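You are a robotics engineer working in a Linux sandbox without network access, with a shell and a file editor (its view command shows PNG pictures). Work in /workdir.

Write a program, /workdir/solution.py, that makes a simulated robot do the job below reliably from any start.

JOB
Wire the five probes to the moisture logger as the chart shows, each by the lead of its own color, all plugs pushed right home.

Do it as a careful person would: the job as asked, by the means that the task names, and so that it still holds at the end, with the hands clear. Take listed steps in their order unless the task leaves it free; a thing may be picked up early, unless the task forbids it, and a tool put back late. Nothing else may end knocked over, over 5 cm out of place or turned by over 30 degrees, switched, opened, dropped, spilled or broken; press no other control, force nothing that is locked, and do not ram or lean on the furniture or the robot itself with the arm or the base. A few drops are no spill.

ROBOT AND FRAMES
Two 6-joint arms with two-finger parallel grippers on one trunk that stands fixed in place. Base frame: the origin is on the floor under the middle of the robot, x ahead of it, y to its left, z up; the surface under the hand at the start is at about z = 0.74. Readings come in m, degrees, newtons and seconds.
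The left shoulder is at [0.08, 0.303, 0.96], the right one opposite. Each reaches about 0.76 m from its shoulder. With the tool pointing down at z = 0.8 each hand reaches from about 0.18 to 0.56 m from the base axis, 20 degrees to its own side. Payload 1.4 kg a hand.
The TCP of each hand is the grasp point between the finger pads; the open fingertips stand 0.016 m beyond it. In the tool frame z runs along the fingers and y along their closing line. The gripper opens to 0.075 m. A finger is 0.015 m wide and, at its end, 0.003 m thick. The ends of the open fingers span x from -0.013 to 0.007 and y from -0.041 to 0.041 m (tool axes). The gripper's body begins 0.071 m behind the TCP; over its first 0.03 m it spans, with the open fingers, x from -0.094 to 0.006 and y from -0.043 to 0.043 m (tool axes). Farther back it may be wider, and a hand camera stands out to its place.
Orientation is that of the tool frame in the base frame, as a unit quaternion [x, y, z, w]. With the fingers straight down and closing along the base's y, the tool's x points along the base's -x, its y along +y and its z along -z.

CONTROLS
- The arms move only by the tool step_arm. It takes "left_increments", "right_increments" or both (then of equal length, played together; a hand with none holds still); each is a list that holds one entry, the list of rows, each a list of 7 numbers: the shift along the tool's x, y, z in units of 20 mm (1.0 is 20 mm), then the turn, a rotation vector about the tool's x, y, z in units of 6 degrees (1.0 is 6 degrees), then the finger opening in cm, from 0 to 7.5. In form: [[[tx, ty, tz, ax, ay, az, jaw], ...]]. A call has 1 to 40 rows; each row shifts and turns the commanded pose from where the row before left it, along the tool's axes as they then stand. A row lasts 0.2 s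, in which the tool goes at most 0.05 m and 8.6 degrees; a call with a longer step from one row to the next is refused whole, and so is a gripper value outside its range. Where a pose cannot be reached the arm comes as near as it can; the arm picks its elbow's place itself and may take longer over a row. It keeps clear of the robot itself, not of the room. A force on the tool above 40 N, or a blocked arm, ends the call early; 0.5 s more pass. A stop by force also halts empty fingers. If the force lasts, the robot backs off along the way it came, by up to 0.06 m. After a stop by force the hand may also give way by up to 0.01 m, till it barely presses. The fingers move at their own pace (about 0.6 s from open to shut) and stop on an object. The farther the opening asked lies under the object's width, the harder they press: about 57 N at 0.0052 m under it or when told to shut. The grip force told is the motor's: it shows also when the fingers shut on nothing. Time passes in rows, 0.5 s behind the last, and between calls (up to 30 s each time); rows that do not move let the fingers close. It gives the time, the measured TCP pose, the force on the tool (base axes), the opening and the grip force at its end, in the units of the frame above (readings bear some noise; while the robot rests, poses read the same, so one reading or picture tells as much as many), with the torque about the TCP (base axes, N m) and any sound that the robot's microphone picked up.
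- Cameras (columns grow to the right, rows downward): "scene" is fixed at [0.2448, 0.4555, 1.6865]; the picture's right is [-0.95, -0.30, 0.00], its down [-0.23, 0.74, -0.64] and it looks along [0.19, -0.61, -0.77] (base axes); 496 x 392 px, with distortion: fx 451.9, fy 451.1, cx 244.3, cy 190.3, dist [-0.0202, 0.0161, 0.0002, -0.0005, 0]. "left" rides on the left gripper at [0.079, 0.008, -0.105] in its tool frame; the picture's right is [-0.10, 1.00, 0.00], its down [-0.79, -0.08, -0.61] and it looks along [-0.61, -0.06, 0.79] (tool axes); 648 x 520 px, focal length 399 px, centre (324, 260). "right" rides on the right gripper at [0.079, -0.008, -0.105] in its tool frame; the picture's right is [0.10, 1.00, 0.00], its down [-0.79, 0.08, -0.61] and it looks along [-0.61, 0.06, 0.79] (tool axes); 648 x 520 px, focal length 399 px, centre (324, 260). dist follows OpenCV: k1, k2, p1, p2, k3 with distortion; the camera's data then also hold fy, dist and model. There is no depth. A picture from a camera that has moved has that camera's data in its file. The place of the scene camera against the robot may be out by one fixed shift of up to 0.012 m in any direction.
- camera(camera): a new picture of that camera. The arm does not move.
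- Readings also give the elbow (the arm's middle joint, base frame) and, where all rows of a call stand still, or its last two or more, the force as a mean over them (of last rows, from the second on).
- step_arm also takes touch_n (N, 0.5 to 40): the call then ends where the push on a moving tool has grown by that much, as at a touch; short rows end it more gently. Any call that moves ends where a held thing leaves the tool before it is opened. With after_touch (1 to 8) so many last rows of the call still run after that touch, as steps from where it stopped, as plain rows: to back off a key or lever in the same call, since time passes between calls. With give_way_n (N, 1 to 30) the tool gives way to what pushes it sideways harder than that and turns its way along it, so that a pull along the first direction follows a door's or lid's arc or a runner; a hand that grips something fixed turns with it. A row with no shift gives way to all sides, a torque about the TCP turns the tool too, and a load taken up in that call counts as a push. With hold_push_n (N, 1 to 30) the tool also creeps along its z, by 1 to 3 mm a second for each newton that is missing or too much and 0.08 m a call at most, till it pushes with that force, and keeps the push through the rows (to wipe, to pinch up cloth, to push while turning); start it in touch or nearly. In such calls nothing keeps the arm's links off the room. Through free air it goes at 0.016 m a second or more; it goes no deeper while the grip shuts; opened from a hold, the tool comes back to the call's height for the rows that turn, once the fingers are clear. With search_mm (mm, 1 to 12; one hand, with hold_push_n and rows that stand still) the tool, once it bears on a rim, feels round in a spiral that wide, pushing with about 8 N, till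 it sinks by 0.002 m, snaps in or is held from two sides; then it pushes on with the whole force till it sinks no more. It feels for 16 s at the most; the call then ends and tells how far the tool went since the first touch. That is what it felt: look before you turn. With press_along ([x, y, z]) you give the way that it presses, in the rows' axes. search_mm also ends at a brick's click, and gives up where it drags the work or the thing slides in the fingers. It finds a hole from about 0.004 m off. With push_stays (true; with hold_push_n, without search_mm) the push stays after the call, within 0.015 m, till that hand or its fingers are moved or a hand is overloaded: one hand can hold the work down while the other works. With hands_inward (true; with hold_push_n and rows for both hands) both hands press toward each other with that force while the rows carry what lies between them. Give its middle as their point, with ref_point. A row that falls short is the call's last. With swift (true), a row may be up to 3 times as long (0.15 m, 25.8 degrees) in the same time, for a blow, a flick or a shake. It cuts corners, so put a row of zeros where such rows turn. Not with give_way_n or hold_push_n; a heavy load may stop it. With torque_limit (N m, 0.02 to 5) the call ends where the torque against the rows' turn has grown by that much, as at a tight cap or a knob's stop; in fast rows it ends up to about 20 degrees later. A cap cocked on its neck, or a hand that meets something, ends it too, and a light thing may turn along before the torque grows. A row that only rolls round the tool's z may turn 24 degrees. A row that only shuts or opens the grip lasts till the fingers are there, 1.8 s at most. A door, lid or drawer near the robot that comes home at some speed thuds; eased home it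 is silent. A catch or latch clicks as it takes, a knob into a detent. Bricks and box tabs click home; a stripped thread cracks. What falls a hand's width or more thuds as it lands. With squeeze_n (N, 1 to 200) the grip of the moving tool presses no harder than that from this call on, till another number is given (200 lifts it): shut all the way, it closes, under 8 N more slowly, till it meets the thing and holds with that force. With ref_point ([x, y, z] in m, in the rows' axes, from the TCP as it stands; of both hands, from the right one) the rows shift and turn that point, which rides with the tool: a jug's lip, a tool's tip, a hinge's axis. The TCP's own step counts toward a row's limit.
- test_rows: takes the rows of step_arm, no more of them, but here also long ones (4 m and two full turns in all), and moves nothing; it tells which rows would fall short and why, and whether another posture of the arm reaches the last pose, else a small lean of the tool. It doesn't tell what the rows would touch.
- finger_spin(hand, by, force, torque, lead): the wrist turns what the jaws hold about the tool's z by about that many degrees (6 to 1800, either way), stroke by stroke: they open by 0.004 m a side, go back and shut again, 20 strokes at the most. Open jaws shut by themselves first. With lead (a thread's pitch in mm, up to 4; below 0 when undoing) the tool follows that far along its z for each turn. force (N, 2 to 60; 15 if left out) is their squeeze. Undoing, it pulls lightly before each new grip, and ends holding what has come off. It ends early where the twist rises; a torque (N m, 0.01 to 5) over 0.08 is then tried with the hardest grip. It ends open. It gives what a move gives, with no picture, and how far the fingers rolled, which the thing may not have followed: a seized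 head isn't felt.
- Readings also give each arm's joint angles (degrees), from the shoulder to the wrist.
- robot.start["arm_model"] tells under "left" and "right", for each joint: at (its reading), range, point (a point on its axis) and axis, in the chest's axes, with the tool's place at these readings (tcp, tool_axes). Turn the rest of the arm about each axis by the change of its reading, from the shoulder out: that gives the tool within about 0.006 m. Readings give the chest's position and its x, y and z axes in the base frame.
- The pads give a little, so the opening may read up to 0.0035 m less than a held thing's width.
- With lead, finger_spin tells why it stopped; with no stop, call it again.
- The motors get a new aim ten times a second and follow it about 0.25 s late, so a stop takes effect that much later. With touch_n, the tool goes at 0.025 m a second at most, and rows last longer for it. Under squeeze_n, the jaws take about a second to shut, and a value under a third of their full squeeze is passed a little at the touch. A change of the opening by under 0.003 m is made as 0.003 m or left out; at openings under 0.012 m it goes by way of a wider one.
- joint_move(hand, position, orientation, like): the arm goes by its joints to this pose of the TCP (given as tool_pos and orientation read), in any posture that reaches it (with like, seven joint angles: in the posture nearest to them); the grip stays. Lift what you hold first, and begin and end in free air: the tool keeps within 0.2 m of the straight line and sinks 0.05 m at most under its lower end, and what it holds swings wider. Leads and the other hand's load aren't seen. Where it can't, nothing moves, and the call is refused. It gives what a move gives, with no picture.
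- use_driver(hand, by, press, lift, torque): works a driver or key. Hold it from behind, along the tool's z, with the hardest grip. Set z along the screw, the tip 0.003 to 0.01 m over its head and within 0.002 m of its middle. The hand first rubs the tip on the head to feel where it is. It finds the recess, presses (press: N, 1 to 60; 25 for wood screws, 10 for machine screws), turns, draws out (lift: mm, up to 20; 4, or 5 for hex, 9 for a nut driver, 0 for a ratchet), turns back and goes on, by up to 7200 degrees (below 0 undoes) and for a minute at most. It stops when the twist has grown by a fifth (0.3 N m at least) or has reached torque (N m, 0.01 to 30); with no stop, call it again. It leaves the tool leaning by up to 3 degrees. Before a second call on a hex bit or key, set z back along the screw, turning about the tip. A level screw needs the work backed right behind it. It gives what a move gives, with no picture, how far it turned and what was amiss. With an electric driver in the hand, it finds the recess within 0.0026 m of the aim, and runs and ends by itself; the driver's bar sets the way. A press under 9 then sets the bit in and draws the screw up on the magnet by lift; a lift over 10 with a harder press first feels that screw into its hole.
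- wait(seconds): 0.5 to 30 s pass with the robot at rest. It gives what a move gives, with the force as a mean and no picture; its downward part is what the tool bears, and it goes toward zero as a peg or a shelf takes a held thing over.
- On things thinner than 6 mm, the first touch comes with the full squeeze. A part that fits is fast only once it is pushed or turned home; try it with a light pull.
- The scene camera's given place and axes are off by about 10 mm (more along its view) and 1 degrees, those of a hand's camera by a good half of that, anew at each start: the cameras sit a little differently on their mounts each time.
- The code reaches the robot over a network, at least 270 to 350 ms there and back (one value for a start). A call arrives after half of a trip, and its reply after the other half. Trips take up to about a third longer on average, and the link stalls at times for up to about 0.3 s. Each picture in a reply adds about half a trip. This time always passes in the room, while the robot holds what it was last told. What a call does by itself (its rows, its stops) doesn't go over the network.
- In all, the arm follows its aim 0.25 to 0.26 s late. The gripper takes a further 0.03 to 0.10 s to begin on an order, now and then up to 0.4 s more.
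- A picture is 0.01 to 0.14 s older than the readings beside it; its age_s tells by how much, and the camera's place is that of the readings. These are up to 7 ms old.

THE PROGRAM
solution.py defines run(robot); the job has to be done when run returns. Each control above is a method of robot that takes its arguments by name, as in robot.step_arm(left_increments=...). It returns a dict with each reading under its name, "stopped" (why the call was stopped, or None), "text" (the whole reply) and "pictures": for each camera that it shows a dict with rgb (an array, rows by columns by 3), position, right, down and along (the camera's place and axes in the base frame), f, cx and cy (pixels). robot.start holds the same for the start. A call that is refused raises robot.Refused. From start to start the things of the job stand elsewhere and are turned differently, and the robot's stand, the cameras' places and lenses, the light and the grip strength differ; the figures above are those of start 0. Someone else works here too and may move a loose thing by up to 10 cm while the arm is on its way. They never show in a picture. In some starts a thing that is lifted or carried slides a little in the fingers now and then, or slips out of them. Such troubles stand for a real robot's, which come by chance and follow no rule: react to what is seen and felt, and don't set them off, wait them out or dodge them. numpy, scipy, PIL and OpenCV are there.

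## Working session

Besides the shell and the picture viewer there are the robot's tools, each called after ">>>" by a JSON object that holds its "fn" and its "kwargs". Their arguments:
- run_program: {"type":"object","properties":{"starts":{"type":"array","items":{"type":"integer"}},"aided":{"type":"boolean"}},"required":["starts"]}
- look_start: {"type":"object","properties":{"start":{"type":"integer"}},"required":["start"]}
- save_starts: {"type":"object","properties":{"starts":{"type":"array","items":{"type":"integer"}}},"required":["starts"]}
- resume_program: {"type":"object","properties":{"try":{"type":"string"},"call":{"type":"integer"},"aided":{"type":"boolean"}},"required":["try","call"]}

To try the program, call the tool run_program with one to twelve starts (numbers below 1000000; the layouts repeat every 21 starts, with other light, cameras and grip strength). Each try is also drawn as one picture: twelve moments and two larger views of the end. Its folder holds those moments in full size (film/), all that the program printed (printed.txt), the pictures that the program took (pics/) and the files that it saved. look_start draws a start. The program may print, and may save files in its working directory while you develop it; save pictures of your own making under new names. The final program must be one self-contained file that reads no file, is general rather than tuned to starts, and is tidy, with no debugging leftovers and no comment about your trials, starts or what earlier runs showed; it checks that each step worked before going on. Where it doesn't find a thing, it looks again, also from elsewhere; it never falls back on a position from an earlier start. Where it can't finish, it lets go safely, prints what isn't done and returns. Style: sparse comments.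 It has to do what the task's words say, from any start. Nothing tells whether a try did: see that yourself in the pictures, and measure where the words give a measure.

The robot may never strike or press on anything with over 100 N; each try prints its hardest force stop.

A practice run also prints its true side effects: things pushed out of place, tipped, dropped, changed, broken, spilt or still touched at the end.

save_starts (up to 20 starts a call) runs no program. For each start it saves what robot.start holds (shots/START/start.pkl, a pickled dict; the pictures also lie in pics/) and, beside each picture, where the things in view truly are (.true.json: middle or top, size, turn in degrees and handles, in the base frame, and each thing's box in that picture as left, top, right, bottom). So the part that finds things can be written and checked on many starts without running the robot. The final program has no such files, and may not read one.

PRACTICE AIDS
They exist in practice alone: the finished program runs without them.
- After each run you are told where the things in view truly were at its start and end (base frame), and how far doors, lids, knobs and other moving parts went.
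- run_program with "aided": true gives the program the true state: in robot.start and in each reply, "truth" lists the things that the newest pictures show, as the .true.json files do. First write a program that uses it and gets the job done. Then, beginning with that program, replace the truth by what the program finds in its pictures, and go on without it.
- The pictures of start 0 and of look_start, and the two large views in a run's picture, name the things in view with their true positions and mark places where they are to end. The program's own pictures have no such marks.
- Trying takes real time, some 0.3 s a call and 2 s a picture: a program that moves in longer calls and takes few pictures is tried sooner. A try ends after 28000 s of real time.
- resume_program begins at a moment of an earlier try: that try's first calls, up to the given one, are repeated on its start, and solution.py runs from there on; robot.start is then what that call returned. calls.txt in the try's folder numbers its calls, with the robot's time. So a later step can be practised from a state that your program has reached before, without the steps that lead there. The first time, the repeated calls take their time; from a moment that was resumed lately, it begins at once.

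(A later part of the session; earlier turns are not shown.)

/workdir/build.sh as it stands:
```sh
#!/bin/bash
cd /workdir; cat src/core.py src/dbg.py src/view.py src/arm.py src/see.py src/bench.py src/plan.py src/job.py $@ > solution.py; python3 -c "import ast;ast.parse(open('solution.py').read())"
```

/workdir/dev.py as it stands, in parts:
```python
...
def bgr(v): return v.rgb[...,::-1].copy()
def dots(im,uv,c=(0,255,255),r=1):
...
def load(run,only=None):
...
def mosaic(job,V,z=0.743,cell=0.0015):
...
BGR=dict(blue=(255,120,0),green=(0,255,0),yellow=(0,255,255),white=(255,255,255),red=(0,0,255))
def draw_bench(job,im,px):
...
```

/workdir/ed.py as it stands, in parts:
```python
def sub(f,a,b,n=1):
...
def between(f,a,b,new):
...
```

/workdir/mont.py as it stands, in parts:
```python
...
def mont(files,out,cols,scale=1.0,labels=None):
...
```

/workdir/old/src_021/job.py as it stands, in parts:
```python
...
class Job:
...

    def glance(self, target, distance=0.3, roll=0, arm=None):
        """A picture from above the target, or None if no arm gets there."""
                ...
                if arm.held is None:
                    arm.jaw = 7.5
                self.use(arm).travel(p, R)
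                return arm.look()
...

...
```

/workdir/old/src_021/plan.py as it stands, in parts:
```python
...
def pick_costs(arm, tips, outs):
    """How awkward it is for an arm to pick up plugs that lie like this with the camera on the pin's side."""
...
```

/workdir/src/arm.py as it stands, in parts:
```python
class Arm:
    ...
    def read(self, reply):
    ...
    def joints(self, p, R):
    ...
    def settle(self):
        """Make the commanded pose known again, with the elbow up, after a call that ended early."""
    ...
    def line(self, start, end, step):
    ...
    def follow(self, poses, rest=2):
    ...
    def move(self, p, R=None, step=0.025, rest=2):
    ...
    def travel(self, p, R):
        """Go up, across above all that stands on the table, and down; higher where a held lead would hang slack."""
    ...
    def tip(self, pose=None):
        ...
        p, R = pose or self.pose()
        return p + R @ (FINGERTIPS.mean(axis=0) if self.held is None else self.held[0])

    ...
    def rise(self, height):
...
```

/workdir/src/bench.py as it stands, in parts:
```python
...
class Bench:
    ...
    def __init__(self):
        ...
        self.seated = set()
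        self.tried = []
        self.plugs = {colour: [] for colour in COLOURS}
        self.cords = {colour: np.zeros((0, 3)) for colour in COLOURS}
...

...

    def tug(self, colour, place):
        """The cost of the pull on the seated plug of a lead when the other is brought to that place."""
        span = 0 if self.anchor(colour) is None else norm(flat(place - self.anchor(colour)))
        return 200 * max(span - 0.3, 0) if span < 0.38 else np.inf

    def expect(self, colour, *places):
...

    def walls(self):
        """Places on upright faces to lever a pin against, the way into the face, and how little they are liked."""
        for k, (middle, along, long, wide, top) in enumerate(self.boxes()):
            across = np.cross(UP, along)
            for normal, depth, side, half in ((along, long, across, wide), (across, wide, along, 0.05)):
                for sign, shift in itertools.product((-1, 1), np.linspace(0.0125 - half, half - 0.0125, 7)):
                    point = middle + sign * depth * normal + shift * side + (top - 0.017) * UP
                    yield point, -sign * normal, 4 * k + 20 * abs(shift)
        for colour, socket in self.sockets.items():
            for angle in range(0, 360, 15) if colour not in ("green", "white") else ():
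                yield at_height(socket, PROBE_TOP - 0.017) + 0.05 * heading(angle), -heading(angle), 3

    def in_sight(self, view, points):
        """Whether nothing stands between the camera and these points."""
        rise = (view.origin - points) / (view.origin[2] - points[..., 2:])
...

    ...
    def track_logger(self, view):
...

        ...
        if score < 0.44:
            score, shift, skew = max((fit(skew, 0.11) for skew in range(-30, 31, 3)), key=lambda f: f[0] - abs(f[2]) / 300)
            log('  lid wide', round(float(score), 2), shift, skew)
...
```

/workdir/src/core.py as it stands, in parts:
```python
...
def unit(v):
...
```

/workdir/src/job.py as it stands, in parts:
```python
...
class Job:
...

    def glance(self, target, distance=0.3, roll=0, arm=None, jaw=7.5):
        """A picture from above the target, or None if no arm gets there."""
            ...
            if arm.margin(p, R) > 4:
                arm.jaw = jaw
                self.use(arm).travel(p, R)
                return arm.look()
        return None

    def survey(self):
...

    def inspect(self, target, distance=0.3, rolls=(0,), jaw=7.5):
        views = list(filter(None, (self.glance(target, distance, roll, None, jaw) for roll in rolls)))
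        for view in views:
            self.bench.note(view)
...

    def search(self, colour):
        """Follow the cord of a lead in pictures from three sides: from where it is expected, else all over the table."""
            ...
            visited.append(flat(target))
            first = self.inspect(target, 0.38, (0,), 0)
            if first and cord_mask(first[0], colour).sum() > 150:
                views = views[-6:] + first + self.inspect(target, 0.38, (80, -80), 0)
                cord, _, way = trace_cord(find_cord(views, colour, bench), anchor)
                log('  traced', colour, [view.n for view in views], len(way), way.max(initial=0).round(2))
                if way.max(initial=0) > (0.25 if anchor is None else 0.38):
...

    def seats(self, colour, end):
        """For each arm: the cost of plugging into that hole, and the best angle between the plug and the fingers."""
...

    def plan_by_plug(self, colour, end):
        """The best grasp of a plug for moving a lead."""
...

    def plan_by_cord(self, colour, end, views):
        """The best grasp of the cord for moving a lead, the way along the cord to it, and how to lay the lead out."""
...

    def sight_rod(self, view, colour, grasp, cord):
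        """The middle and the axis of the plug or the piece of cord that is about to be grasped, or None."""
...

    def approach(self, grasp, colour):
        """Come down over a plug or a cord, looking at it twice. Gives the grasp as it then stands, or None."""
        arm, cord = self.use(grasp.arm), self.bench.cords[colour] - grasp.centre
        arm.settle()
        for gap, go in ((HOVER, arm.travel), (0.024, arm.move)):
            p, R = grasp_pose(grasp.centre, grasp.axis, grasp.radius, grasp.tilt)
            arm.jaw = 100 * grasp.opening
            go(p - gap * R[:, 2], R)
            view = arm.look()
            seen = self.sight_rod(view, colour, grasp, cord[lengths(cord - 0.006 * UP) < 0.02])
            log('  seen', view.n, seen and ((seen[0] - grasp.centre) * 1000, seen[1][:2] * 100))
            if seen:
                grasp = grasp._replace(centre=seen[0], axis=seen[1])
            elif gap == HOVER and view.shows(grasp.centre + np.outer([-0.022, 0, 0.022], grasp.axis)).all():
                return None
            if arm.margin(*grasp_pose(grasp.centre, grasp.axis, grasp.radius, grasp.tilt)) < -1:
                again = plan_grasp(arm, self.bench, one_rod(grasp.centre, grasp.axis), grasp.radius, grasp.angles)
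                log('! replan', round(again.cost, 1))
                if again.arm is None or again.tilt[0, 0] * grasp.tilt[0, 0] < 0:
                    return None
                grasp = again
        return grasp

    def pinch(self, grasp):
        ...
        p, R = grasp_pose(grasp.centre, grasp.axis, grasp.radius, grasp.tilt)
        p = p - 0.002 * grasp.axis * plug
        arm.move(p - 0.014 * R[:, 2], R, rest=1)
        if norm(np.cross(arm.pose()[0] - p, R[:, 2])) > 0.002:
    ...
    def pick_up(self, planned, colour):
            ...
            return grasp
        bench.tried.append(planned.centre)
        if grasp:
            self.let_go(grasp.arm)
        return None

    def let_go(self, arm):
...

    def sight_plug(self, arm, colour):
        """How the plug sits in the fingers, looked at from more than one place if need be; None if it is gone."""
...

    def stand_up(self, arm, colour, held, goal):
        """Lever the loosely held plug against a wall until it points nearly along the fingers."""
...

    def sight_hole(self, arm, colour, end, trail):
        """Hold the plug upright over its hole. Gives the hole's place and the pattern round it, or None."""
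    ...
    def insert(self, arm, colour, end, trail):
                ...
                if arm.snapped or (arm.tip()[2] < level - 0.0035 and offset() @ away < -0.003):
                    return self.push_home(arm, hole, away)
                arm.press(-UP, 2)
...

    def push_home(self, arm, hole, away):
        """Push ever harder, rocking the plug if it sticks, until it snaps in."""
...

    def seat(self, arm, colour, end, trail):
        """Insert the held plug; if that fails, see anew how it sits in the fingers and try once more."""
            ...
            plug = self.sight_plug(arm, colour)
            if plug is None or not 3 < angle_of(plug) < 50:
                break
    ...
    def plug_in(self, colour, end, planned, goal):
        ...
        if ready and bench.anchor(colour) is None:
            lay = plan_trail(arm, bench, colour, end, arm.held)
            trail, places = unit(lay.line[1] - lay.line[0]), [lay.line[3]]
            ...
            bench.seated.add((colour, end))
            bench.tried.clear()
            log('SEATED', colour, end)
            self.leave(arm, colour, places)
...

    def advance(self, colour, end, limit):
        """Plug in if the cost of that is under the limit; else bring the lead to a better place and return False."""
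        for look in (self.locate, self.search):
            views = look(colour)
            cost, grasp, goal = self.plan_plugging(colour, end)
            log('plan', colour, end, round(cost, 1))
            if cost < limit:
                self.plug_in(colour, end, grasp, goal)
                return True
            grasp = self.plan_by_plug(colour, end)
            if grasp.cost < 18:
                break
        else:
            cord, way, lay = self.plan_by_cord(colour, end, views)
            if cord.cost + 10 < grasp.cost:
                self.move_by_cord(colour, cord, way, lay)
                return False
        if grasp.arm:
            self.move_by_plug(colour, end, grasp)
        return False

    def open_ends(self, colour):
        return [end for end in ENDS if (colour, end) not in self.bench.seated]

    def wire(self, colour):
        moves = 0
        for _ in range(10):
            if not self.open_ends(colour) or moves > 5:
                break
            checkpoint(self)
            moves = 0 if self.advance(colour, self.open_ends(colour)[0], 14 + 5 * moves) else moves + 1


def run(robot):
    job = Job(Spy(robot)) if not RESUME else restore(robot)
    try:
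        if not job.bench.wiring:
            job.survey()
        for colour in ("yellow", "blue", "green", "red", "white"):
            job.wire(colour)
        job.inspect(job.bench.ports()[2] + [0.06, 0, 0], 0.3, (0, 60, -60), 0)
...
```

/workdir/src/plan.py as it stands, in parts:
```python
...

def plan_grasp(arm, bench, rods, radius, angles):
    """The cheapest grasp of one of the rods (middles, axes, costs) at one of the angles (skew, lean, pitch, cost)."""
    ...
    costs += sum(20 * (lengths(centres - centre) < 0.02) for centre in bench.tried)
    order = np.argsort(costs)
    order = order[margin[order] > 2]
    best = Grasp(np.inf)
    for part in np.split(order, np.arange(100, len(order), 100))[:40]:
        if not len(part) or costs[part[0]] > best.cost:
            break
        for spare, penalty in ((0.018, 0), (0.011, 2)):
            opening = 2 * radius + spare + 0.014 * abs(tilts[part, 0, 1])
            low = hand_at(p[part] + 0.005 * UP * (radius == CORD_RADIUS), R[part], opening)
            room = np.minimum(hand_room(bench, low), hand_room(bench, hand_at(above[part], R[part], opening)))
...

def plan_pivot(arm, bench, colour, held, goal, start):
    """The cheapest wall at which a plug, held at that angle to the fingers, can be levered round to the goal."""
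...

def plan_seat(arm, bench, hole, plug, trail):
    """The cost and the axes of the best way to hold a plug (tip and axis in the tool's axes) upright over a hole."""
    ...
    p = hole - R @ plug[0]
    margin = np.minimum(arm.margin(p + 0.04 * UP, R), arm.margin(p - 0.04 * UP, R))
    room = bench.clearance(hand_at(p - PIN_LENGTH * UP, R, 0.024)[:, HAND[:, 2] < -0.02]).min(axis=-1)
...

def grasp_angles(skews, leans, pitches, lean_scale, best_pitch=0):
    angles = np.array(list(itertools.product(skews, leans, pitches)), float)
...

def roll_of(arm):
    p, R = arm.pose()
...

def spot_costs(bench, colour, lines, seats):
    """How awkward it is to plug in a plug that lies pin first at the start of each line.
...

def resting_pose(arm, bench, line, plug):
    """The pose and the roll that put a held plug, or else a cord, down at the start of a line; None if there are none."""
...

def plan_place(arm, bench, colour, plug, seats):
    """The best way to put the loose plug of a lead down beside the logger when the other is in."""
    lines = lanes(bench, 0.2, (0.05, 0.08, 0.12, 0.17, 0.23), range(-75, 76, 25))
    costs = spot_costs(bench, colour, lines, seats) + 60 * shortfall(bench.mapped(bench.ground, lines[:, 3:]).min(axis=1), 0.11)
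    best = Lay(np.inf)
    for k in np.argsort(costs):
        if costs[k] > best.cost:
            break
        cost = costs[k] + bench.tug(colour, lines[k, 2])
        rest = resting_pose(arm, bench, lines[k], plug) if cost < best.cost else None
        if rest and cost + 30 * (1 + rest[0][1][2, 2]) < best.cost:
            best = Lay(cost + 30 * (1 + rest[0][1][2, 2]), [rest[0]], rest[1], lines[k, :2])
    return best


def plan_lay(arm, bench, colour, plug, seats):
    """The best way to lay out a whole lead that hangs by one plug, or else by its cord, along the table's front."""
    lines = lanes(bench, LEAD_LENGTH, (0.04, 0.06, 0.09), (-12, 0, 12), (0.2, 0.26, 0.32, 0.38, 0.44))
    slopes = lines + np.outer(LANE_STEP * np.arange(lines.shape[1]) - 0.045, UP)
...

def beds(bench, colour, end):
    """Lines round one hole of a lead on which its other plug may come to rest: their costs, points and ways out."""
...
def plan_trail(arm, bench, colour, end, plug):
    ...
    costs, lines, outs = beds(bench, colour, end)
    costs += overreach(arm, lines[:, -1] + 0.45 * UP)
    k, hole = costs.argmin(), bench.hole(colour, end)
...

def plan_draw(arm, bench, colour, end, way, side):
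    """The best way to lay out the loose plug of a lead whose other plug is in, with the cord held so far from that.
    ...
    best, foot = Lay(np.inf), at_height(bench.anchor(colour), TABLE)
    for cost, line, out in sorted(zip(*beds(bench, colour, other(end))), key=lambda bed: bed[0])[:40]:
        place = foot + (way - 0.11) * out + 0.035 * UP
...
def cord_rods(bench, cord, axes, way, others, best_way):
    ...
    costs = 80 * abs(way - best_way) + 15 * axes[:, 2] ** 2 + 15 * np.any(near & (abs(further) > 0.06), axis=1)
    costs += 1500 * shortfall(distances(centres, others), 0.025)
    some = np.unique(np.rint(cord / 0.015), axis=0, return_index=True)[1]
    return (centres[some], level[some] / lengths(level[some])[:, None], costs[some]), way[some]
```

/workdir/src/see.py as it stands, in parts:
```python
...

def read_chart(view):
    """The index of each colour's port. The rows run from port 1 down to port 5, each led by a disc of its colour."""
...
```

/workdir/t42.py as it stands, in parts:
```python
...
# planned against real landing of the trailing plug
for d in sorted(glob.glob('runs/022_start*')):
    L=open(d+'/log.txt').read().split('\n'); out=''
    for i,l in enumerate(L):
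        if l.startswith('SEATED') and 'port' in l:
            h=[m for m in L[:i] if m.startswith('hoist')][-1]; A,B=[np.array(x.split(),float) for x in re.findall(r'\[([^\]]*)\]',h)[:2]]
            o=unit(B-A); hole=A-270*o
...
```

```bash
cd /workdir && cat ed.py && cat > e23.py <<'E'
from ed import *
# ---- bench
sub('bench','''        self.tried = []
''','''        self.tried, self.doubted = [], []
''')
sub('bench','''    def tug(self, colour, place):
        """The cost of the pull on the seated plug of a lead when the other is brought to that place."""
        span = 0 if self.anchor(colour) is None else norm(flat(place - self.anchor(colour)))
        return 200 * max(span - 0.3, 0) if span < 0.38 else np.inf
''','''    def tug(self, colour, places):
        """The cost of the pull on the seated plug of a lead when the other is brought to these places."""
        span = lengths(flat(places - (places if self.anchor(colour) is None else self.anchor(colour))))
        return np.where(span < 0.38, 200 * np.maximum(span - 0.3, 0), np.inf)
''')
between('bench','    def walls(self):','    def in_sight(','''    def walls(self):
        """Places at the foot of upright faces to lever a pin against, the way into the face, and how little they are liked."""
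        for light, (middle, along, long, wide, _) in enumerate(self.boxes()):
            across = np.cross(UP, along)
            for normal, depth, side, half in ((along, long, across, wide), (across, wide, along, min(long, 0.105))):
                half -= 0.015 + 0.012 * light
                for sign, shift, skew in itertools.product((-1, 1), np.linspace(-half, half, 7), (0, 15, -15)):
                    yield (middle + sign * depth * normal + shift * side + TABLE * UP, turn(UP * np.radians(skew)) @ normal * -sign,
                           5 * light + 35 * abs(shift) + abs(skew) / 6)
        for colour, socket in self.sockets.items():
            for angle in range(0, 360, 15) if colour not in ("green", "white") else ():
                yield at_height(socket, TABLE) + 0.05 * heading(angle), -heading(angle), 2

''')
sub('bench','fit(skew, 0.11) for','fit(skew, 0.14) for')

# ---- plan
sub('plan','''            opening = 2 * radius + spare + 0.014 * abs(tilts[part, 0, 1])
''','''            skew = np.arctan2(abs(tilts[part, 0, 1]), abs(tilts[part, 1, 1]))
            opening = np.minimum((2 * radius + spare + 0.01 * np.sin(skew)) / np.cos(skew), 0.055)
''')
between('plan','def plan_pivot(','def plan_seat(','''def pivot_path(wall, held, goal, overlap, angles):
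    """Poses that carry the pinch up and toward a wall, round the pin's tip, till the plug has these angles to the fingers.

    wall holds the place of the tip, the way into the wall and how far the hand leans at first, once or for many walls.
    """
    tip, inward, first = wall
    share = np.reshape((held - np.array(angles)) / (held - goal + 3), (-1,) + (1,) * np.ndim(tip))
    lean = np.radians(first + (goal - 8 - first) * np.minimum(share, 1))
    slope = lean + np.radians(90 - held + share * (held - goal + 3))
    x, z = inward * np.cos(lean) - UP * np.sin(lean), -UP * np.cos(lean) - inward * np.sin(lean)
    R = np.stack([x, np.cross(z, x), z], axis=-1)
    pinch = inward * (overlap * np.minimum(0.3 + 5 * share, 1) - LEVER * np.cos(slope)) + UP * (0.005 * share + LEVER * np.sin(slope))
    return tip + pinch - R @ PINCH, R


def plan_pivot(arm, bench, colour, held, goal, start):
    """The cheapest wall at which a plug, held at that angle to the fingers, can be levered round to the goal."""
    styles = ((0, 0.009), (9, 0.009), (18, 0.009), (9, 0.019), (18, 0.019))
    feet, inward, costs, flatter, height = (np.array(part) for part in zip(*(
        wall + style for wall, style in itertools.product(bench.walls(), styles))))
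    walls = feet + np.outer(height, UP), inward, (max(held - 60, goal - 8) - flatter)[:, None]
    costs += flatter / 7 + 150 * (height - 0.009) + 15 * lengths(flat(feet - start)) + bench.tug(colour, feet)
    costs += 200 * shortfall(bench.lead_room(colour, feet - 0.02 * inward), 0.02)
    p, R = pivot_path(walls, held, goal, 0, np.linspace(held, goal - 3, 4))
    p, R = np.vstack([p, p[[0, 3]] - 0.025 * inward + [[0 * UP], [0.05 * UP]]]), R[[0, 1, 2, 3, 0, 3]]
    margin = arm.margin(p.reshape(-1, 3), R.reshape(-1, 3, 3)).reshape(len(p), -1).min(axis=0)
    costs += 0.3 * shortfall(margin, 10)
    best = np.inf, None
    for part in batches(costs, margin > 3, 30):
        if costs[part[0]] >= best[0]:
            break
        room = bench.clearance(hand_at(p[:, part], R[:, part], 0.013))
        room = np.min([room[..., HAND[:, 2] < -0.02].min(axis=(0, 2)), room[4].min(axis=1),
                       bench.clearance(walls[0][part] - 0.05 * inward[part]) - 0.02], axis=0)
        total = np.where(room > 0.002, costs[part] + 400 * shortfall(room, 0.01), np.inf)
        if total.min() < best[0]:
            best = total.min(), [item[part[total.argmin()]] for item in walls]
    return best


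''')
sub('plan','''    order = np.argsort(costs)
    order = order[margin[order] > 2]
    best = Grasp(np.inf)
    for part in np.split(order, np.arange(100, len(order), 100))[:40]:
        if not len(part) or costs[part[0]] > best.cost:
''','''    best = Grasp(np.inf)
    for part in batches(costs, margin > 2, 100):
        if costs[part[0]] > best.cost:
''')
sub('plan','''def plan_grasp(''','''def batches(costs, possible, size):
    """The indices of the possible choices, the cheapest first, in parts of that size."""
    order = np.argsort(costs)
    order = order[possible[order]][:40 * size]
    return [order[k:k + size] for k in range(0, len(order), size)]


def plan_grasp(''')
sub('plan','arm.margin(p + 0.04 * UP, R), arm.margin(p - 0.04 * UP, R))','arm.margin(p + 0.025 * UP, R), arm.margin(p - 0.04 * UP, R))')
between('plan','def grasp_angles(','def roll_of(','''def grasp_angles(skews, leans, pitches, lean_scale, pin_first=False):
    """Rows of skew, lean, pitch and cost. Fingers that both lean and point back reach only the top of a rod."""
    angles = np.array(list(itertools.product(skews, leans, pitches)), float)
    skew, lean, pitch = angles.T
    slant = abs(np.sin(np.radians(skew)))
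    costs = (3 + abs(lean) / 2) * slant + 6 * slant ** 2 + (lean / lean_scale) ** 2 + 20 * ((abs(lean) > 8) & (pitch < -12))
    return np.column_stack([angles, costs + (abs(pitch - 15) / 10 + shortfall(pitch, 0) / 2 if pin_first else abs(pitch) / 15)])


SKEWS = np.array([0, 18, -18, 36, -36, 52, -52])
CORD_ANGLES = grasp_angles(np.r_[SKEWS, SKEWS + 180], (0, 8, -8, 15, -15), (0, 12, -12, 24, -24, -36), 8)
PLUG_ANGLES = grasp_angles(np.r_[SKEWS, SKEWS + 180], (0, 8, -8, 16, -16, 24, -24), (0, 12, -12, 24, -24, -33, 31), 12)
PIN_FIRST_ANGLES = grasp_angles((0, 12, -12, 24, -24, 36, -36), (0, 6, -6, 12, -12), (-15, -8, 0, 8, 15, 22), 6, True)


''')
between('plan','def spot_costs(','def resting_pose(','''def pick_costs(centres, axes, seats):
    """How awkward it is to plug in plugs that lie about so. seats tells for each arm how awkward all but the grasp is."""
    costs = 0
    for near in axes @ turns(UP, np.radians([-18, 0, 18])):
        options = []
        for skew in SKEWS[:5]:
            pose = grasp_pose(centres + 0.015 * near, near, PLUG_RADIUS, Rot.from_euler("ZY", (skew, 10), degrees=True).as_matrix())
            options += [min(seat, 30) + abs(skew) / 10 + np.clip(10 - arm.margin(*pose), 0, 16) for arm, seat in seats.items()]
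        costs += np.min(options, axis=0) / 3
    return costs


def spot_costs(bench, colour, lines, seats):
    """How bad a place the start of each line is for the pin of a plug."""
    tips, outs, beds = lines[:, 0], (lines[:, 1] - lines[:, 0]) / LANE_STEP, (lines[:, :2] + lines[:, 1:3]) / 2
    costs = pick_costs(tips + LEVER * outs + PLUG_RADIUS * UP, -outs, seats)
    costs += 300 * shortfall(bench.footing(beds).min(axis=1), 0.06)
    costs += 400 * shortfall(bench.lead_room(colour, beds).min(axis=1), 0.035)
    return costs + 30 * lengths(flat(tips - bench.hole(colour, "port"))) + 15 * lengths(flat(tips - bench.hole(colour, "probe")))


''')
between('plan','def plan_place(','def plan_lay(','''def plan_place(arm, bench, colour, plug, seats):
    """The best way to put the loose plug of a lead down beside the logger, its cord running back to the seated one."""
    lines = lanes(bench, 0.125, (0.08, 0.11, 0.14, 0.18, 0.22, 0.26), range(-180, 180, 20))
    back = flat(bench.anchor(colour) - lines[:, 1])
    bend = np.arccos(np.clip(np.sum(back * (lines[:, 1] - lines[:, 0]), axis=1) / lengths(back) / LANE_STEP, -1, 1))
    costs = spot_costs(bench, colour, lines, seats) + 60 * shortfall(bench.mapped(bench.ground, lines[:, 3:]).min(axis=1), 0.11)
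    costs += bench.tug(colour, lines[:, 2]) + 80 * shortfall(lengths(back), 0.23) + 3 * bend ** 2
    best = Lay(np.inf)
    for k in np.argsort(costs)[:400]:
        if costs[k] >= best.cost:
            break
        rest = resting_pose(arm, bench, lines[k], plug)
        if rest and costs[k] + 30 * (1 + rest[0][1][2, 2]) < best.cost:
            best = Lay(costs[k] + 30 * (1 + rest[0][1][2, 2]), [rest[0]], rest[1], lines[k, :2])
    return best


''')
between('plan','def beds(','    costs += overreach(arm, lines[:, -1]','''def beds(bench, colour, end, seats):
    """Lines round one hole of a lead on which its other plug may come to rest: their costs, points and ways out."""
    outs = circle(1.0, 180)
    lines = at_height(bench.hole(colour, end), TABLE) + np.linspace(0.27, 0.42, 6)[:, None] * outs[:, None]
    room = np.minimum(bench.clearance(lines), bench.mapped(bench.ground, lines) - 0.01)
    costs = 300 * shortfall(room.min(axis=1), 0.08) + 400 * shortfall(bench.lead_room(colour, lines).min(axis=1), 0.04)
    costs += 50 * np.maximum(lines[:, 3, 0] - bench.logger[0] - 0.05, 0) + pick_costs(lines[:, 1] + PLUG_RADIUS * UP, outs, seats)
    costs += sum(1.5 * (outs @ unit(flat(bench.hole(*key) - bench.hole(colour, end))) > 0.9) for key in bench.seated)
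    return costs + 5 * lengths(flat(lines[:, 3] - bench.hole(colour, other(end)))), lines, outs


def plan_trail(arm, bench, colour, end, plug, seats):
    """The best way to bring a lead that hangs by one plug down to that plug's hole, the rest trailing on the table."""
    costs, lines, outs = beds(bench, colour, end, seats)
''')
sub('plan','def plan_draw(arm, bench, colour, end, way, side):','def plan_draw(arm, bench, colour, end, way, side, seats):')
sub('plan','beds(bench, colour, other(end))), key','beds(bench, colour, other(end), seats)), key')
sub('plan','''    costs += 1500 * shortfall(distances(centres, others), 0.025)
''','''    costs += 1500 * shortfall(distances(centres, others), 0.025) + 3 * (centres[:, 2] > TABLE + 0.008)
''')
open('src/plan.py','a').write('''

def sliding_poses(arm, bench, tips):
    """The cost and the poses that lead the shut fingertips through these points, leaning no more than they must."""
    leans, best = np.arange(0, 46, 3), (np.inf, None)
    for roll in np.radians([-100, -60, 0, 60, 100]):
        poses = []
        for tip in tips:
            inward = unit(arm.base - flat(tip))
            R = turns(np.cross(UP, inward), np.radians(leans)) @ frame(-UP, turn(UP * roll) @ inward)
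            p = tip - R @ FINGERTIPS.mean(axis=0) * 1.0
            reached = np.minimum(arm.margin(p, R), arm.margin(p + 0.03 * UP, R)) > 4
            if reached.any():
                poses.append((p[reached.argmax()], R[reached.argmax()]))
        if len(poses) == len(tips):
            room = min(hand_room(bench, hand_at(p, R, 0.0)) for p, R in poses)
            cost = 20 * (1 + poses[0][1][2, 2]) + 400 * max(0.015 - room, 0)
            if room > 0.005 and cost < best[0]:
                best = cost, poses
    return best


def plan_drag(arm, bench, cord, axes, way):
    """The best way to hook a cord with the shut fingers and to drag it over the table to where it can be grasped."""
    def trouble(points):
        return 150 * np.maximum(lengths(flat(points - arm.base)) - 0.52, 0) + 200 * shortfall(bench.footing(points), 0.06)

    some = np.unique(np.rint(cord / 0.02), axis=0, return_index=True)[1]
    some = some[(cord[some, 2] < TABLE + 0.008) & (abs(way[some] - way.max() / 2) < way.max() / 2 - 0.03)]
    node, angle, length = np.reshape(list(itertools.product(some, range(24), (0.05, 0.08, 0.11))), (-1, 3)).T
    points, toward = at_height(cord[node.astype(int)], TABLE + 0.002), circle(1.0, 24)[angle.astype(int)]
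    square = abs(np.cross(axes[node.astype(int)], toward)[:, 2])
    paths = np.linspace(points - toward * 0.02 / np.maximum(square, 0.7)[:, None], points + toward * length[:, None], 6, axis=1)
    costs = trouble(paths[:, -1]) + 10 * (1 - square) + sum(5 * (lengths(points - place) < 0.03) for place in bench.tried)
    possible = (square > 0.7) & (bench.footing(paths).min(axis=1) > 0.018) & (trouble(paths[:, -1]) < trouble(points) - 4)
    best = Lay(np.inf)
    for k, in batches(costs, possible, 1):
        cost, poses = sliding_poses(arm, bench, paths[k]) if costs[k] < best.cost else (np.inf, None)
        if costs[k] + cost < best.cost:
            best = Lay(costs[k] + cost, poses, None, np.array([points[k], paths[k, -1]]))
    return best
''')
sub('plan','FINGERTIPS.mean(axis=0) * 1.0','FINGERTIPS.mean(axis=0)')

# ---- see
sub('see','def read_chart(','''def crowding(view, centre, axis):
    """How much of the room for a finger beside a plug is taken up by cords."""
    marks = at_height(centre, TABLE + CORD_RADIUS) + np.array(list(itertools.product(
        np.linspace(-0.011, 0.007, 7), np.linspace(0.009, 0.017, 5), [0]))) * [[[1, 1, 0]], [[1, -1, 0]]] @ frame(UP, axis).T
    return sample(np.max([cord_mask(view, colour) for colour in COLOURS], axis=0), view.project(marks)).mean(axis=1).max()


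def read_chart(''')
E
python3 e23.py && cat > t43.py <<'E'
from dev import *
import re
res=[]
for d in sorted(glob.glob('runs/022_start*')):
    L=open(d+'/log.txt').read().split('\n'); want={}; col=None
    for i,l in enumerate(L):
        if l.startswith('located'): col=l.split()[1]
        if l.startswith('grasp') and l.split()[2]=='0.0065':
            c=np.array(re.findall(r'\[([^\]]*)\]',l)[0].split(),float)/1000
            S=[m for m in L[i:i+12] if m.startswith('  seen')][:1]
            H=[m for m in L[i:i+30] if m.startswith('  holds')][:1]
            for m in S:
                if 'None' in m: continue
                a,b=[np.array(x.replace(',',' ').split(),float) for x in re.findall(r'\[([^\]]*)\]',m)]
                want[int(m.split()[1])]=(c+a/1000,unit(np.r_[b,0]),col,H[0].split()[1] if H else '?')
    job,V=load(d,set(want))
    for v in V:
        c,a,col,h=want[v.n]; s=crowding(v,c,a); im=bgr(v); uv=v.project(c); 
        marks = at_height(c, TABLE + CORD_RADIUS) + np.array(list(itertools.product((-0.011, 0.007), (0.009, 0.017,-0.009,-0.017), [0]))) @ frame(UP, a).T
        dots(im,v.project(marks),(255,0,255),1.5)
        res.append((s,f'{d[14:]}:{v.n} {s:.2f}{h[0]}',cv2.getRectSubPix(im,(170,150),(float(uv[0]),float(uv[1])))))
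res.sort(key=lambda r:-r[0]); print(len(res),[round(float(r[0]),2) for r in res[:40]])
mont([r[2] for r in res[:21]],'v/a.png',7,1.0,[r[1] for r in res[:21]])
E
python3 t43.py
```

```text
def sub(f,a,b,n=1):
    s=open(f'/workdir/src/{f}.py').read(); assert s.count(a)>=1,(f,a); open(f'/workdir/src/{f}.py','w').write(s.replace(a,b) if n==0 else s.replace(a,b,n))
def between(f,a,b,new):
    s=open(f'/workdir/src/{f}.py').read(); i=s.index(a); j=s.index(b,i) if b else len(s); open(f'/workdir/src/{f}.py','w').write(s[:i]+new+s[j:])
185 [0.62, 0.4, 0.35, 0.32, 0.3, 0.29, 0.27, 0.25, 0.25, 0.24, 0.2, 0.2, 0.2, 0.18, 0.17, 0.15, 0.15, 0.14, 0.14, 0.14, 0.14, 0.12, 0.12, 0.11, 0.11, 0.11, 0.09, 0.08, 0.08, 0.06, 0.05, 0.04, 0.04, 0.04, 0.04, 0.04, 0.03, 0.03, 0.03, 0.03]
```

View /workdir/v/a.png

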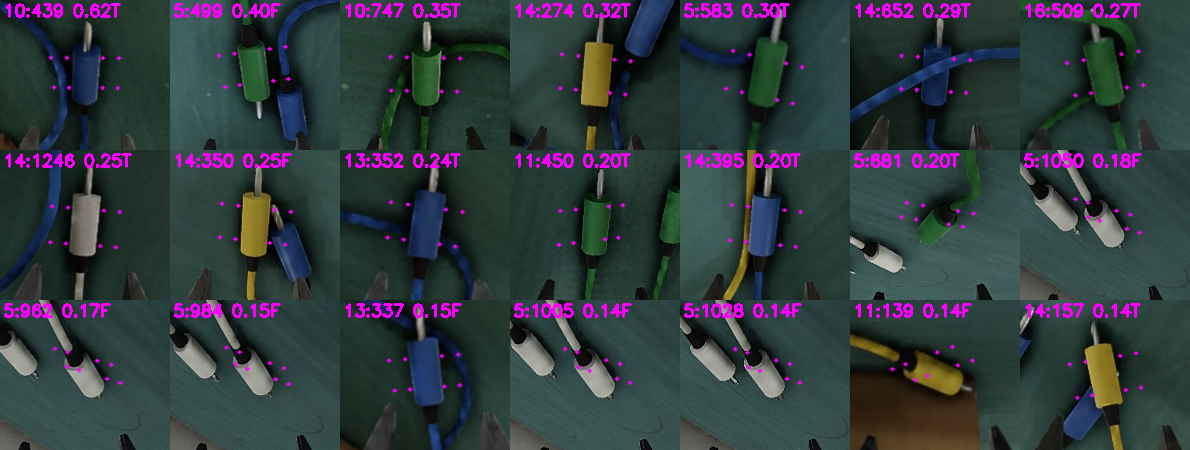

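```bash
cd /workdir && cat > e24.py <<'E'
from ed import *
between('see','def crowding(','def read_chart(','''def crowding(view, centre, axis):
    """How much of the room for a finger beside a plug is taken up by cords."""
    grid = np.array(list(itertools.product(np.linspace(-0.011, 0.007, 7), np.linspace(0.009, 0.017, 5), [0])))
    marks = at_height(centre, TABLE + CORD_RADIUS) + np.array([grid, grid * [1, -1, 1]]) @ frame(UP, axis).T
    beside = abs((marks - centre) @ unit(np.cross(axis, centre - view.origin))) > PLUG_RADIUS + 0.002
    cords = np.max([cord_mask(view, colour) for colour in COLOURS], axis=0)
    return np.mean(sample(cords, view.project(marks)) * beside, axis=1).max()


''')
sub('job','def glance(self, target, distance=0.3, roll=0, arm=None, jaw=7.5):','def glance(self, target, distance=0.3, roll=0, arm=None):')
sub('job','''                arm.jaw = jaw
''','''                arm.jaw = 7.5
''')
sub('job','''    def inspect(self, target, distance=0.3, rolls=(0,), jaw=7.5):
        views = list(filter(None, (self.glance(target, distance, roll, None, jaw) for roll in rolls)))
''','''    def inspect(self, target, distance=0.3, rolls=(0,)):
        views = list(filter(None, (self.glance(target, distance, roll) for roll in rolls)))
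''')
sub('job','self.inspect(target, 0.38, (0,), 0)','self.inspect(target, 0.38)')
sub('job','self.inspect(target, 0.38, (80, -80), 0)','self.inspect(target, 0.38, (80, -80))')
sub('job','cord, _, way = trace_cord(find_cord(views, colour, bench), anchor)\n                log','cord, _, way = self.traced(colour, views)\n                log')
sub('job','''    def search(self, colour):''','''    def traced(self, colour, views):
        """A cord's points, directions and ways; a loose lead is first taken to lie flat on the table."""
        anchor = self.bench.anchor(colour)
        for top, least in ((TABLE + 0.009, 0.6), (0.93, 1.0))[anchor is not None:]:
            cord, axes, way = trace_cord(find_cord(views, colour, self.bench, top, least), anchor)
            if way.max(initial=0) > 0.25:
                break
        return cord, axes, way

    def search(self, colour):''')
between('job','    def seats(self','    def plan_by_plug(','''    def seat_costs(self, colour, end):
        """For each arm: the cost of plugging into that hole, and the best angle between the plug and the fingers."""
        hole = self.bench.hole(colour, end)
        return {arm: min((plan_seat(arm, self.bench, hole, held_at(angle - 4), heading(0))[0] + (angle - 19) ** 2 / 30, angle)
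                         for angle in range(22, 44, 3)) for arm in self.arms}

    def seats(self, colour, end):
        """For each arm: the usual cost of standing a plug up and plugging it into that hole."""
        hole = self.bench.hole(colour, end)
        return {arm: cost + (plan_pivot(arm, self.bench, colour, 78, goal, hole)[0] if cost < np.inf else 0)
                for arm, (cost, goal) in self.seat_costs(colour, end).items()}

    def plan_plugging(self, colour, end):
        """The best way to pick up a plug of a lead and to stand it up for that hole: extra cost, grasp and angle."""
        bench, best = self.bench, (np.inf, None, None)
        usual = min(*self.seats(colour, end).values(), 30)
        for arm, (seat, goal) in self.seat_costs(colour, end).items():
            for centre, axis in bench.plugs[colour]:
                grasp = plan_grasp(arm, bench, one_rod(centre, axis), PLUG_RADIUS, PIN_FIRST_ANGLES)
                cost = seat + grasp.cost - usual
                if cost < best[0]:
                    cost += plan_pivot(arm, bench, colour, angle_of(gripped(grasp)), goal, centre)[0]
                    log('    option', arm.side, centre * 1000, 'seat', round(seat, 1), goal, 'grasp', round(grasp.cost, 1), 'usual', round(usual, 1), 'extra', round(cost, 1))
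                    if cost < best[0]:
                        best = cost, grasp, goal
        return best

    def plan_put_down(self, arm, colour, end, plug):
        plan = plan_lay if self.bench.anchor(colour) is None else plan_place
        return plan(arm, self.bench, colour, plug, self.seats(colour, end))

''')
between('job','    def plan_by_cord(','    def sight_rod(','''    def plan_by_cord(self, colour, end, views, trace):
        """The best grasp of the cord for moving a lead, the way along the cord to it, and how to lay the lead out."""
        bench, anchor, best = self.bench, self.bench.anchor(colour), (np.inf, Grasp(np.inf), None, None)
        others = [find_cord(views, c, bench) for c in COLOURS if c != colour]
        rods, ways = cord_rods(bench, *trace, others, trace[2].max() / 2 if anchor is None else 0.34)
        for arm in self.arms:
            grasp = plan_grasp(arm, bench, rods, CORD_RADIUS, CORD_ANGLES)
            if grasp.arm:
                lay = (self.plan_put_down(arm, colour, end, None) if anchor is None else
                       plan_draw(arm, bench, colour, end, ways[grasp.which], np.sign(grasp.tilt[0, 0]), self.seats(colour, end)))
                log('  by cord', arm.side, grasp.centre * 1000, *np.round([grasp.cost, lay.cost, ways[grasp.which]], 2))
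                if grasp.cost + lay.cost < best[0]:
                    best = grasp.cost + lay.cost, grasp, ways[grasp.which], lay
        return best[1:]

''')
between('job','    def approach(self','            if arm.margin(*grasp_pose','''    def approach(self, grasp, colour):
        """Come down over a plug or a cord, looking at it twice. Gives the grasp as it then stands, or None."""
        bench, arm, cord = self.bench, self.use(grasp.arm), self.bench.cords[colour] - grasp.centre
        doubts, tries = (sum(norm(place - grasp.centre) < 0.015 for place in places) for places in (bench.doubted, bench.tried))
        arm.settle()
        for gap, go in ((HOVER, arm.travel), (0.024, arm.move)):
            p, R = grasp_pose(grasp.centre, grasp.axis, grasp.radius, grasp.tilt)
            arm.jaw = 100 * grasp.opening
            go(p - gap * R[:, 2], R)
            view = arm.look()
            seen = self.sight_rod(view, colour, grasp, cord[lengths(cord - 0.006 * UP) < 0.02])
            log('  seen', view.n, seen and ((seen[0] - grasp.centre) * 1000, seen[1][:2] * 100))
            if seen:
                grasp = grasp._replace(centre=seen[0], axis=seen[1])
            if gap == HOVER and not (seen or doubts) and view.shows(grasp.centre + np.outer([-0.022, 0, 0.022], grasp.axis)).all():
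                bench.doubted.append(grasp.centre)
                return None
            if gap == HOVER and grasp.radius == PLUG_RADIUS and tries < 2 and crowding(view, grasp.centre, grasp.axis) > 0.16:
                log('! crowded')
                bench.tried.append(grasp.centre)
                return None
''')
sub('job','''                    return None
                grasp = again''','''                    bench.tried.append(grasp.centre)
                    return None
                grasp = again''')
sub('job','''        p = p - 0.002 * grasp.axis * plug
''','''        p = p + (0.008 * abs(grasp.tilt[0, 1]) - 0.002) * grasp.axis * plug
''')
sub('job','''        bench.tried.append(planned.centre)
        if grasp:
            self.let_go(grasp.arm)
''','''        if grasp:
            bench.tried.append(planned.centre)
            self.let_go(grasp.arm)
''')
sub('job','''    def sight_plug(self''','''    def drag(self, arm, lay):
        """Set the shut fingertips down behind a cord and draw them over the table."""
        log('drag', arm.side, lay.line * 1000, round(lay.cost, 1), 'lean', np.degrees(np.arccos(-lay.poses[0][1][2, 2])).round())
        p, R = lay.poses[0]
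        self.bench.tried.append(lay.line[0])
        self.use(arm).settle()
        arm.jaw = 2.4
        if not arm.travel(p + 0.03 * UP, R):
            return
        arm.grip(0, 2)
        trace(arm.look())
        arm.move(p + 0.002 * UP, R, 0.008)
        for _ in range(6):
            if arm.rise(-0.004) > -0.002:
                break
        sink = (arm.pose()[0][2] - p[2] - 0.01) * UP
        arm.follow([pose for (a, A), (b, B) in zip(lay.poses, lay.poses[1:]) for pose in arm.line((a + sink, A), (b + sink, B), 0.007)])
        trace(arm.look())
        p, R = arm.pose()
        arm.move(p + 0.04 * UP, R, 0.012, 0)

    def sight_plug(self''')
between('job','    def stand_up(','    def sight_hole(','''    def lever(self, arm, colour, wall, held, goal, overlap):
        """One stroke against a wall with the plug held loosely, looking now and then how far it has come round."""
        inward, path = wall[1], functools.partial(pivot_path, wall, held, goal, overlap)
        (p,), (R,) = pivot_path(wall, held, goal, 0, [held])
        go = arm.move if norm(arm.pose()[0] - p) < 0.1 else arm.travel
        if not (go(p - 0.02 * inward + 0.06 * UP, R) and arm.move(p - 0.015 * inward, R, 0.015, 0)):
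            return
        arm.grip(0, 2, squeeze_n=PARAM.get('squeeze', 5))
        aim, step, angle = held, max(held - goal - 18, 10), 90
        while angle > goal + 3 and aim > goal - (16 if angle < 90 else 3) and arm.holds(PLUG_RADIUS):
            if not arm.follow(list(zip(*path(np.linspace(aim, aim - step, int(step / 4) + 2))))):
                break
            aim -= step
            log('  stage', round(aim))
            plug = find_held(arm.look(), colour, -10, 54)
            angle = 90 if plug is None else angle_of(plug)
            step = np.clip(0.7 * (angle - goal), 4, 11)
        p, R = arm.pose()
        arm.move(p - 0.02 * inward, R, 0.01, 0)
        arm.grip(0, 2, squeeze_n=200)
        arm.move(p - 0.03 * inward + 0.065 * UP, R)

    def stand_up(self, arm, colour, held, goal):
        """Lever the plug against a wall until it points nearly along the fingers."""
        plug = find_held(arm.look(), colour, held - 8, held + 8) or held_at(held)
        for stroke in range(4):
            wall = plan_pivot(arm, self.bench, colour, held, goal, arm.pose()[0])[1]
            if wall is None or not arm.holds(PLUG_RADIUS):
                break
            log('wall', wall[0] * 1000, wall[1][:2] * 100, wall[2], 'goal', goal)
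            self.lever(arm, colour, wall, held, goal, 0.012 + 0.004 * stroke - (norm(plug[0] - PINCH) + 0.002 - LEVER) / 2)
            plug = self.sight_plug(arm, colour)
            if plug is None or angle_of(plug) < goal + 8 + 2 * stroke:
                break
            held = angle_of(plug) + 4
        arm.held = plug
        return plug is not None and 3 < angle_of(plug) < 46

''')
sub('job','return self.push_home(arm, hole, away)','return self.push_home(arm, hole, away, level)',0)
between('job','    def push_home(','    def seat(self','''    def push_home(self, arm, hole, away, level):
        """Push ever harder, rocking the plug, until it snaps in. Where it sticks part way, grip it anew."""
        pivot, aside = hole - 0.004 * UP, np.cross(UP, away)
        rocks = ((21, -3, 0), (25, -3, 0), (25, -6, 0), (25, 0, 0), (25, 3, 0), (25, -9, 0), (25, -4, 4), (25, -4, -4),
                 (25, -12, 0), (29, -6, 0), (33, -3, 0), (36, 0, 0))
        for _ in range(3):
            for force in (16, 21):
                if not arm.snapped:
                    arm.press(-force * UP, 2)
                    log('  push', force, 0, 0, arm.snapped)
            p, R = arm.pose()
            for force, a, b in rocks:
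                if arm.snapped or not arm.holds(PLUG_RADIUS):
                    break
                tilt = turn(np.radians(a) * aside + np.radians(b) * away)
                arm.press(-force * UP, 2, arm.joints(pivot + tilt @ (p - pivot), tilt @ R))
                log('  push', force, a, b, arm.snapped)
            arm.press(0 * UP, 2)
            log('  pushed', arm.snapped, 'depth', round((level - arm.tip()[2]) * 1000, 1))
            if arm.snapped or arm.tip()[2] > level - 0.005 or not arm.holds(PLUG_RADIUS):
                break
            arm.grip(1.9, 2)
            arm.grip(0, 3)
        return arm.snapped

''')
sub('job','not 3 < angle_of(plug) < 50','not 3 < angle_of(plug) < 46')
sub('job','plan_trail(arm, bench, colour, end, arm.held)','plan_trail(arm, bench, colour, end, arm.held, self.seats(colour, other(end)))')
sub('job','''            bench.tried.clear()
''','''            bench.tried, bench.doubted = [], []
''')
between('job','    def advance(',None,'''    def advance(self, colour, end, limit):
        """Plug in if the cost of that is under the limit; else bring the lead to a better place and return False."""
        bench = self.bench
        for look in (self.locate, self.search):
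            views = look(colour)
            cost, grasp, goal = self.plan_plugging(colour, end)
            log('plan', colour, end, round(cost, 1))
            if cost < limit:
                self.plug_in(colour, end, grasp, goal)
                return True
            grasp = self.plan_by_plug(colour, end)
            if grasp.cost < 18:
                self.move_by_plug(colour, end, grasp)
                return False
        trace, cord, drags = self.traced(colour, views), Grasp(np.inf), []
        if len(trace[0]):
            bench.cords[colour] = trace[0]
            cord, way, lay = self.plan_by_cord(colour, end, views, trace)
            if bench.anchor(colour) is None and min(cord.cost + 4, grasp.cost) > 22:
                drags = [(arm, drag) for arm in self.arms for drag in [plan_drag(arm, bench, *trace)] if drag.poses]
        if drags:
            self.drag(*min(drags, key=lambda drag: drag[1].cost))
        elif cord.cost + 4 < grasp.cost:
            self.move_by_cord(colour, cord, way, lay)
        elif grasp.arm:
            self.move_by_plug(colour, end, grasp)
        return False

    def open_ends(self, colour):
        return [end for end in ENDS if (colour, end) not in self.bench.seated]

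    def wire(self, colour):
        moves = 0
        for _ in range(12):
            if not self.open_ends(colour) or moves > 6:
                break
            checkpoint(self)
            moves = 0 if self.advance(colour, self.open_ends(colour)[0], 9 + 4 * moves) else moves + 1

    def order(self):
        """The leads that lie nearest come first, as their places are needed for laying out the others."""
        def rank(colour):
            depth = min((place[0] for place in self.bench.places[colour]), default=1)
            return 200 * depth + min(self.plan_plugging(colour, ENDS[0])[0], 20)

        return sorted((colour for colour in COLOURS if self.open_ends(colour)), key=rank)


def run(robot):
    job = Job(Spy(robot)) if not RESUME else restore(robot)
    try:
        if not job.bench.wiring:
            job.survey()
        for colour in PARAM.get('order', {}).get(START) or job.order() * 2:
            job.wire(colour)
        job.inspect(job.bench.ports()[2] + [0.06, 0, 0], 0.3, (0, 60, -60))
        job.park(job.busy)
        print("open:", [(colour, end) for colour in COLOURS for end in job.open_ends(colour)])
    except Unfinished as reason:
        print("Not finished:", reason)
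    finally:
        dump(job)
''')
sub('job','        trace(arm.look())\n','        log("  look", arm.look().n)\n',0)
sub('job','def plan_by_cord(self, colour, end, views, trace):','def plan_by_cord(self, colour, end, views, traced):')
sub('job','cord_rods(bench, *trace, others, trace[2]','cord_rods(bench, *traced, others, traced[2]')
sub('job','''        trace, cord, drags = self.traced(colour, views), Grasp(np.inf), []
        if len(trace[0]):
            bench.cords[colour] = trace[0]
            cord, way, lay = self.plan_by_cord(colour, end, views, trace)''','''        traced, cord, drags = self.traced(colour, views), Grasp(np.inf), []
        if len(traced[0]):
            bench.cords[colour] = traced[0]
            cord, way, lay = self.plan_by_cord(colour, end, views, traced)''')
sub('job','plan_drag(arm, bench, *trace)','plan_drag(arm, bench, *traced)')
E
python3 e24.py; cat runs/022_start5/printed.txt | head -5; ls runs/022_start5 | head -30 | tr '\n' ' '; python3 t43.py; grep -n "getcwd\|START" src/dbg.py
```

```text
open: [('blue', 'probe'), ('white', 'port'), ('white', 'probe'), ('red', 'probe')]
calls.txt ck1017.pkl ck1039.pkl ck1061.pkl ck123.pkl ck180.pkl ck249.pkl ck255.pkl ck290.pkl ck310.pkl ck330.pkl ck348.pkl ck366.pkl ck383.pkl ck412.pkl ck494.pkl ck509.pkl ck55.pkl ck553.pkl ck634.pkl ck641.pkl ck676.pkl ck696.pkl ck762.pkl ck766.pkl ck788.pkl ck840.pkl ck859.pkl ck879.pkl ck898.pkl 185 [0.62, 0.4, 0.35, 0.32, 0.3, 0.29, 0.27, 0.25, 0.25, 0.24, 0.2, 0.15, 0.14, 0.12, 0.11, 0.08, 0.06, 0.05, 0.04, 0.04, 0.04, 0.03, 0.03, 0.03, 0.03, 0.02, 0.02, 0.01, 0.01, 0.01, 0.01, 0.0, 0.0, 0.0, 0.0, 0.0, 0.0, 0.0, 0.0, 0.0]
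```

```bash
cd /workdir && sed -i "s/PARAM.get('order', {}).get(START) or job.order() \* 2/job.order() * 2/" src/job.py && cat > t44.py <<'E'
from t36 import *
import dev
dev.log=lambda *a:None
ims=[]
def ang(g): return '%s%s'%(g.arm.side[0].upper(),np.round(Rot.from_matrix(g.tilt).as_euler('ZXY',degrees=True)).astype(int).tolist()) if g.arm else ''
for run in sys.argv[1:]:
    job,V=first(run); b=job.bench; b.tried=[]; b.doubted=[]
    im,px=mosaic(job,V); draw_bench(job,im,px); t=time.time(); order=job.order(); print('==',run,order,round(time.time()-t,1))
    for c in order:
        t=time.time(); cost,g,goal=job.plan_plugging(c,'port'); t1=time.time()-t; line=f'{c[0]} {cost:.1f} {ang(g) if g else ""}'
        if cost>9:
            t=time.time(); g2=job.plan_by_plug(c,'port'); line+=f' | plug {g2.cost:.1f} {ang(g2)} {time.time()-t:.1f}s'
            if g2.cost>18:
                tr=job.traced(c,V)
                if len(tr[0]):
                    dots(im,px(tr[0]),BGR[c],1)
                    rods,ways=cord_rods(b,*tr,[b.cords[o] for o in COLOURS if o!=c],tr[2].max()/2)
                    g3=min((plan_grasp(a,b,rods,CORD_RADIUS,CORD_ANGLES) for a in job.arms),key=lambda g:g.cost); line+=f' | cord {g3.cost:.1f} {ang(g3)}'
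                    if g3.arm: dots(im,px(g3.centre),(0,0,0),4)
                    t=time.time()
                    for a in job.arms:
                        D=plan_drag(a,b,*tr)
                        if D.poses: line+=f' | drag {a.side} {D.cost:.1f} lean {np.degrees(np.arccos(-D.poses[0][1][2,2])):.0f}'; dots(im,px(np.linspace(*D.line,20)),(255,0,255),1.5)
                    line+=f' {time.time()-t:.1f}s'
        b.expect(c); b.seated|={(c,'port')}
        S=job.seats(c,'probe'); sc=job.seat_costs(c,'probe'); a=job.nearest(b.hole(c,'port')); lay=plan_trail(a,b,c,'port',held_at(22),S); dots(im,px(lay.line),BGR[c],3)
        line+=' || '+' '.join(f'{a.side[0]}{v:.0f}/{sc[a][1]}' for a,v in S.items())+f' bed {lay.cost:.1f} {(lay.line[1][:2]*1000).round()}'
        print(line,f'{t1:.1f}s'); b.seated|={(c,'probe')}
    ims.append(im[40:400,40:760])
mont(ims,'v/a.png',2,0.9,sys.argv[1:])
E
python3 t44.py 022_start5 022_start9 022_start11 022_start14
```

```text
== 022_start5 ['blue', 'yellow', 'red', 'green', 'white'] 1.0
b 0.6 R[0, 0, 15] || linf/22 r6/25 bed 17.6 [ 411. -436.] 0.3s
y 7.0 R[-12, 0, 0] || linf/22 r2/22 bed 15.0 [ 409. -527.] 0.3s
r 24.0 R[36, -12, 8] | plug 6.2 R[0, -16, -12] 0.4s || linf/22 r3/22 bed 10.1 [ 417. -618.] 0.2s
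g inf  | plug inf  0.0s | cord 17.0 R[180, -15, 0] 0.8s || l7/22 r23/40 bed 18.3 [410. 117.] 0.2s
w inf  | plug inf  0.0s | cord 27.9 R[18, -8, -36] | drag left 21.4 lean 42 1.6s || linf/22 r4/22 bed 14.7 [ 407. -572.] 0.2s
== 022_start9 ['white', 'blue', 'yellow', 'red', 'green'] 1.3
w 3.8 R[0, 0, 15] || linf/22 r4/22 bed 14.1 [ 391. -585.] 0.2s
b 0.4 R[0, 0, 15] || l27/40 r3/22 bed 15.4 [ 377. -449.] 0.3s
y 2.4 R[-12, 0, 15] || linf/22 r3/22 bed 12.2 [ 369. -539.] 0.5s
r 9.6 R[-12, -6, 0] | plug 1.8 R[180, 16, 0] 0.5s || linf/22 r3/22 bed 8.7 [ 371. -630.] 0.4s
g 7.3 R[0, -6, 0] || l19/22 r11/31 bed 20.1 [388. 106.] 0.4s
== 022_start11 ['blue', 'yellow', 'red', 'green', 'white'] 1.1
b 0.6 R[0, 0, 15] || l22/37 r3/22 bed 14.0 [ 366. -430.] 0.3s
y 12.9 R[-12, -12, 0] | plug 2.0 R[180, 8, -24] 1.0s || linf/22 r3/22 bed 13.9 [377.  79.] 0.4s
r 12.8 R[36, -6, 22] | plug 3.1 R[180, 16, 0] 0.4s || linf/22 r3/22 bed 14.8 [ 388. -611.] 0.2s
g 12.7 R[36, -6, 22] | plug 4.0 R[0, -24, 0] 0.5s || l13/22 r12/31 bed 16.4 [377. 125.] 0.2s
w inf  | plug 5.1 L[180, 16, 24] 0.5s || linf/22 r4/22 bed 17.6 [ 367. -566.] 0.2s
== 022_start14 ['blue', 'yellow', 'white', 'red', 'green'] 1.1
b 0.2 R[0, 0, 15] || l28/40 r8/28 bed 17.3 [ 452. -420.] 0.3s
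y 6.0 R[-24, 0, 15] || linf/22 r2/22 bed 9.6 [ 444. -511.] 0.4s
w inf  | plug 0.4 L[180, 8, 0] 0.4s || linf/22 r10/31 bed 16.4 [ 445. -557.] 0.2s
r inf  | plug 46.6 R[-128, 24, -24] 0.2s | cord 31.1 R[-52, 0, -36] | drag right 11.7 lean 36 1.2s || linf/22 r4/25 bed 9.6 [ 456. -602.] 0.2s
g inf  | plug inf  0.0s | cord 14.2 R[36, 0, -36] 1.6s || l22/22 rinf/22 bed 30.6 [432. 134.] 0.2s
```

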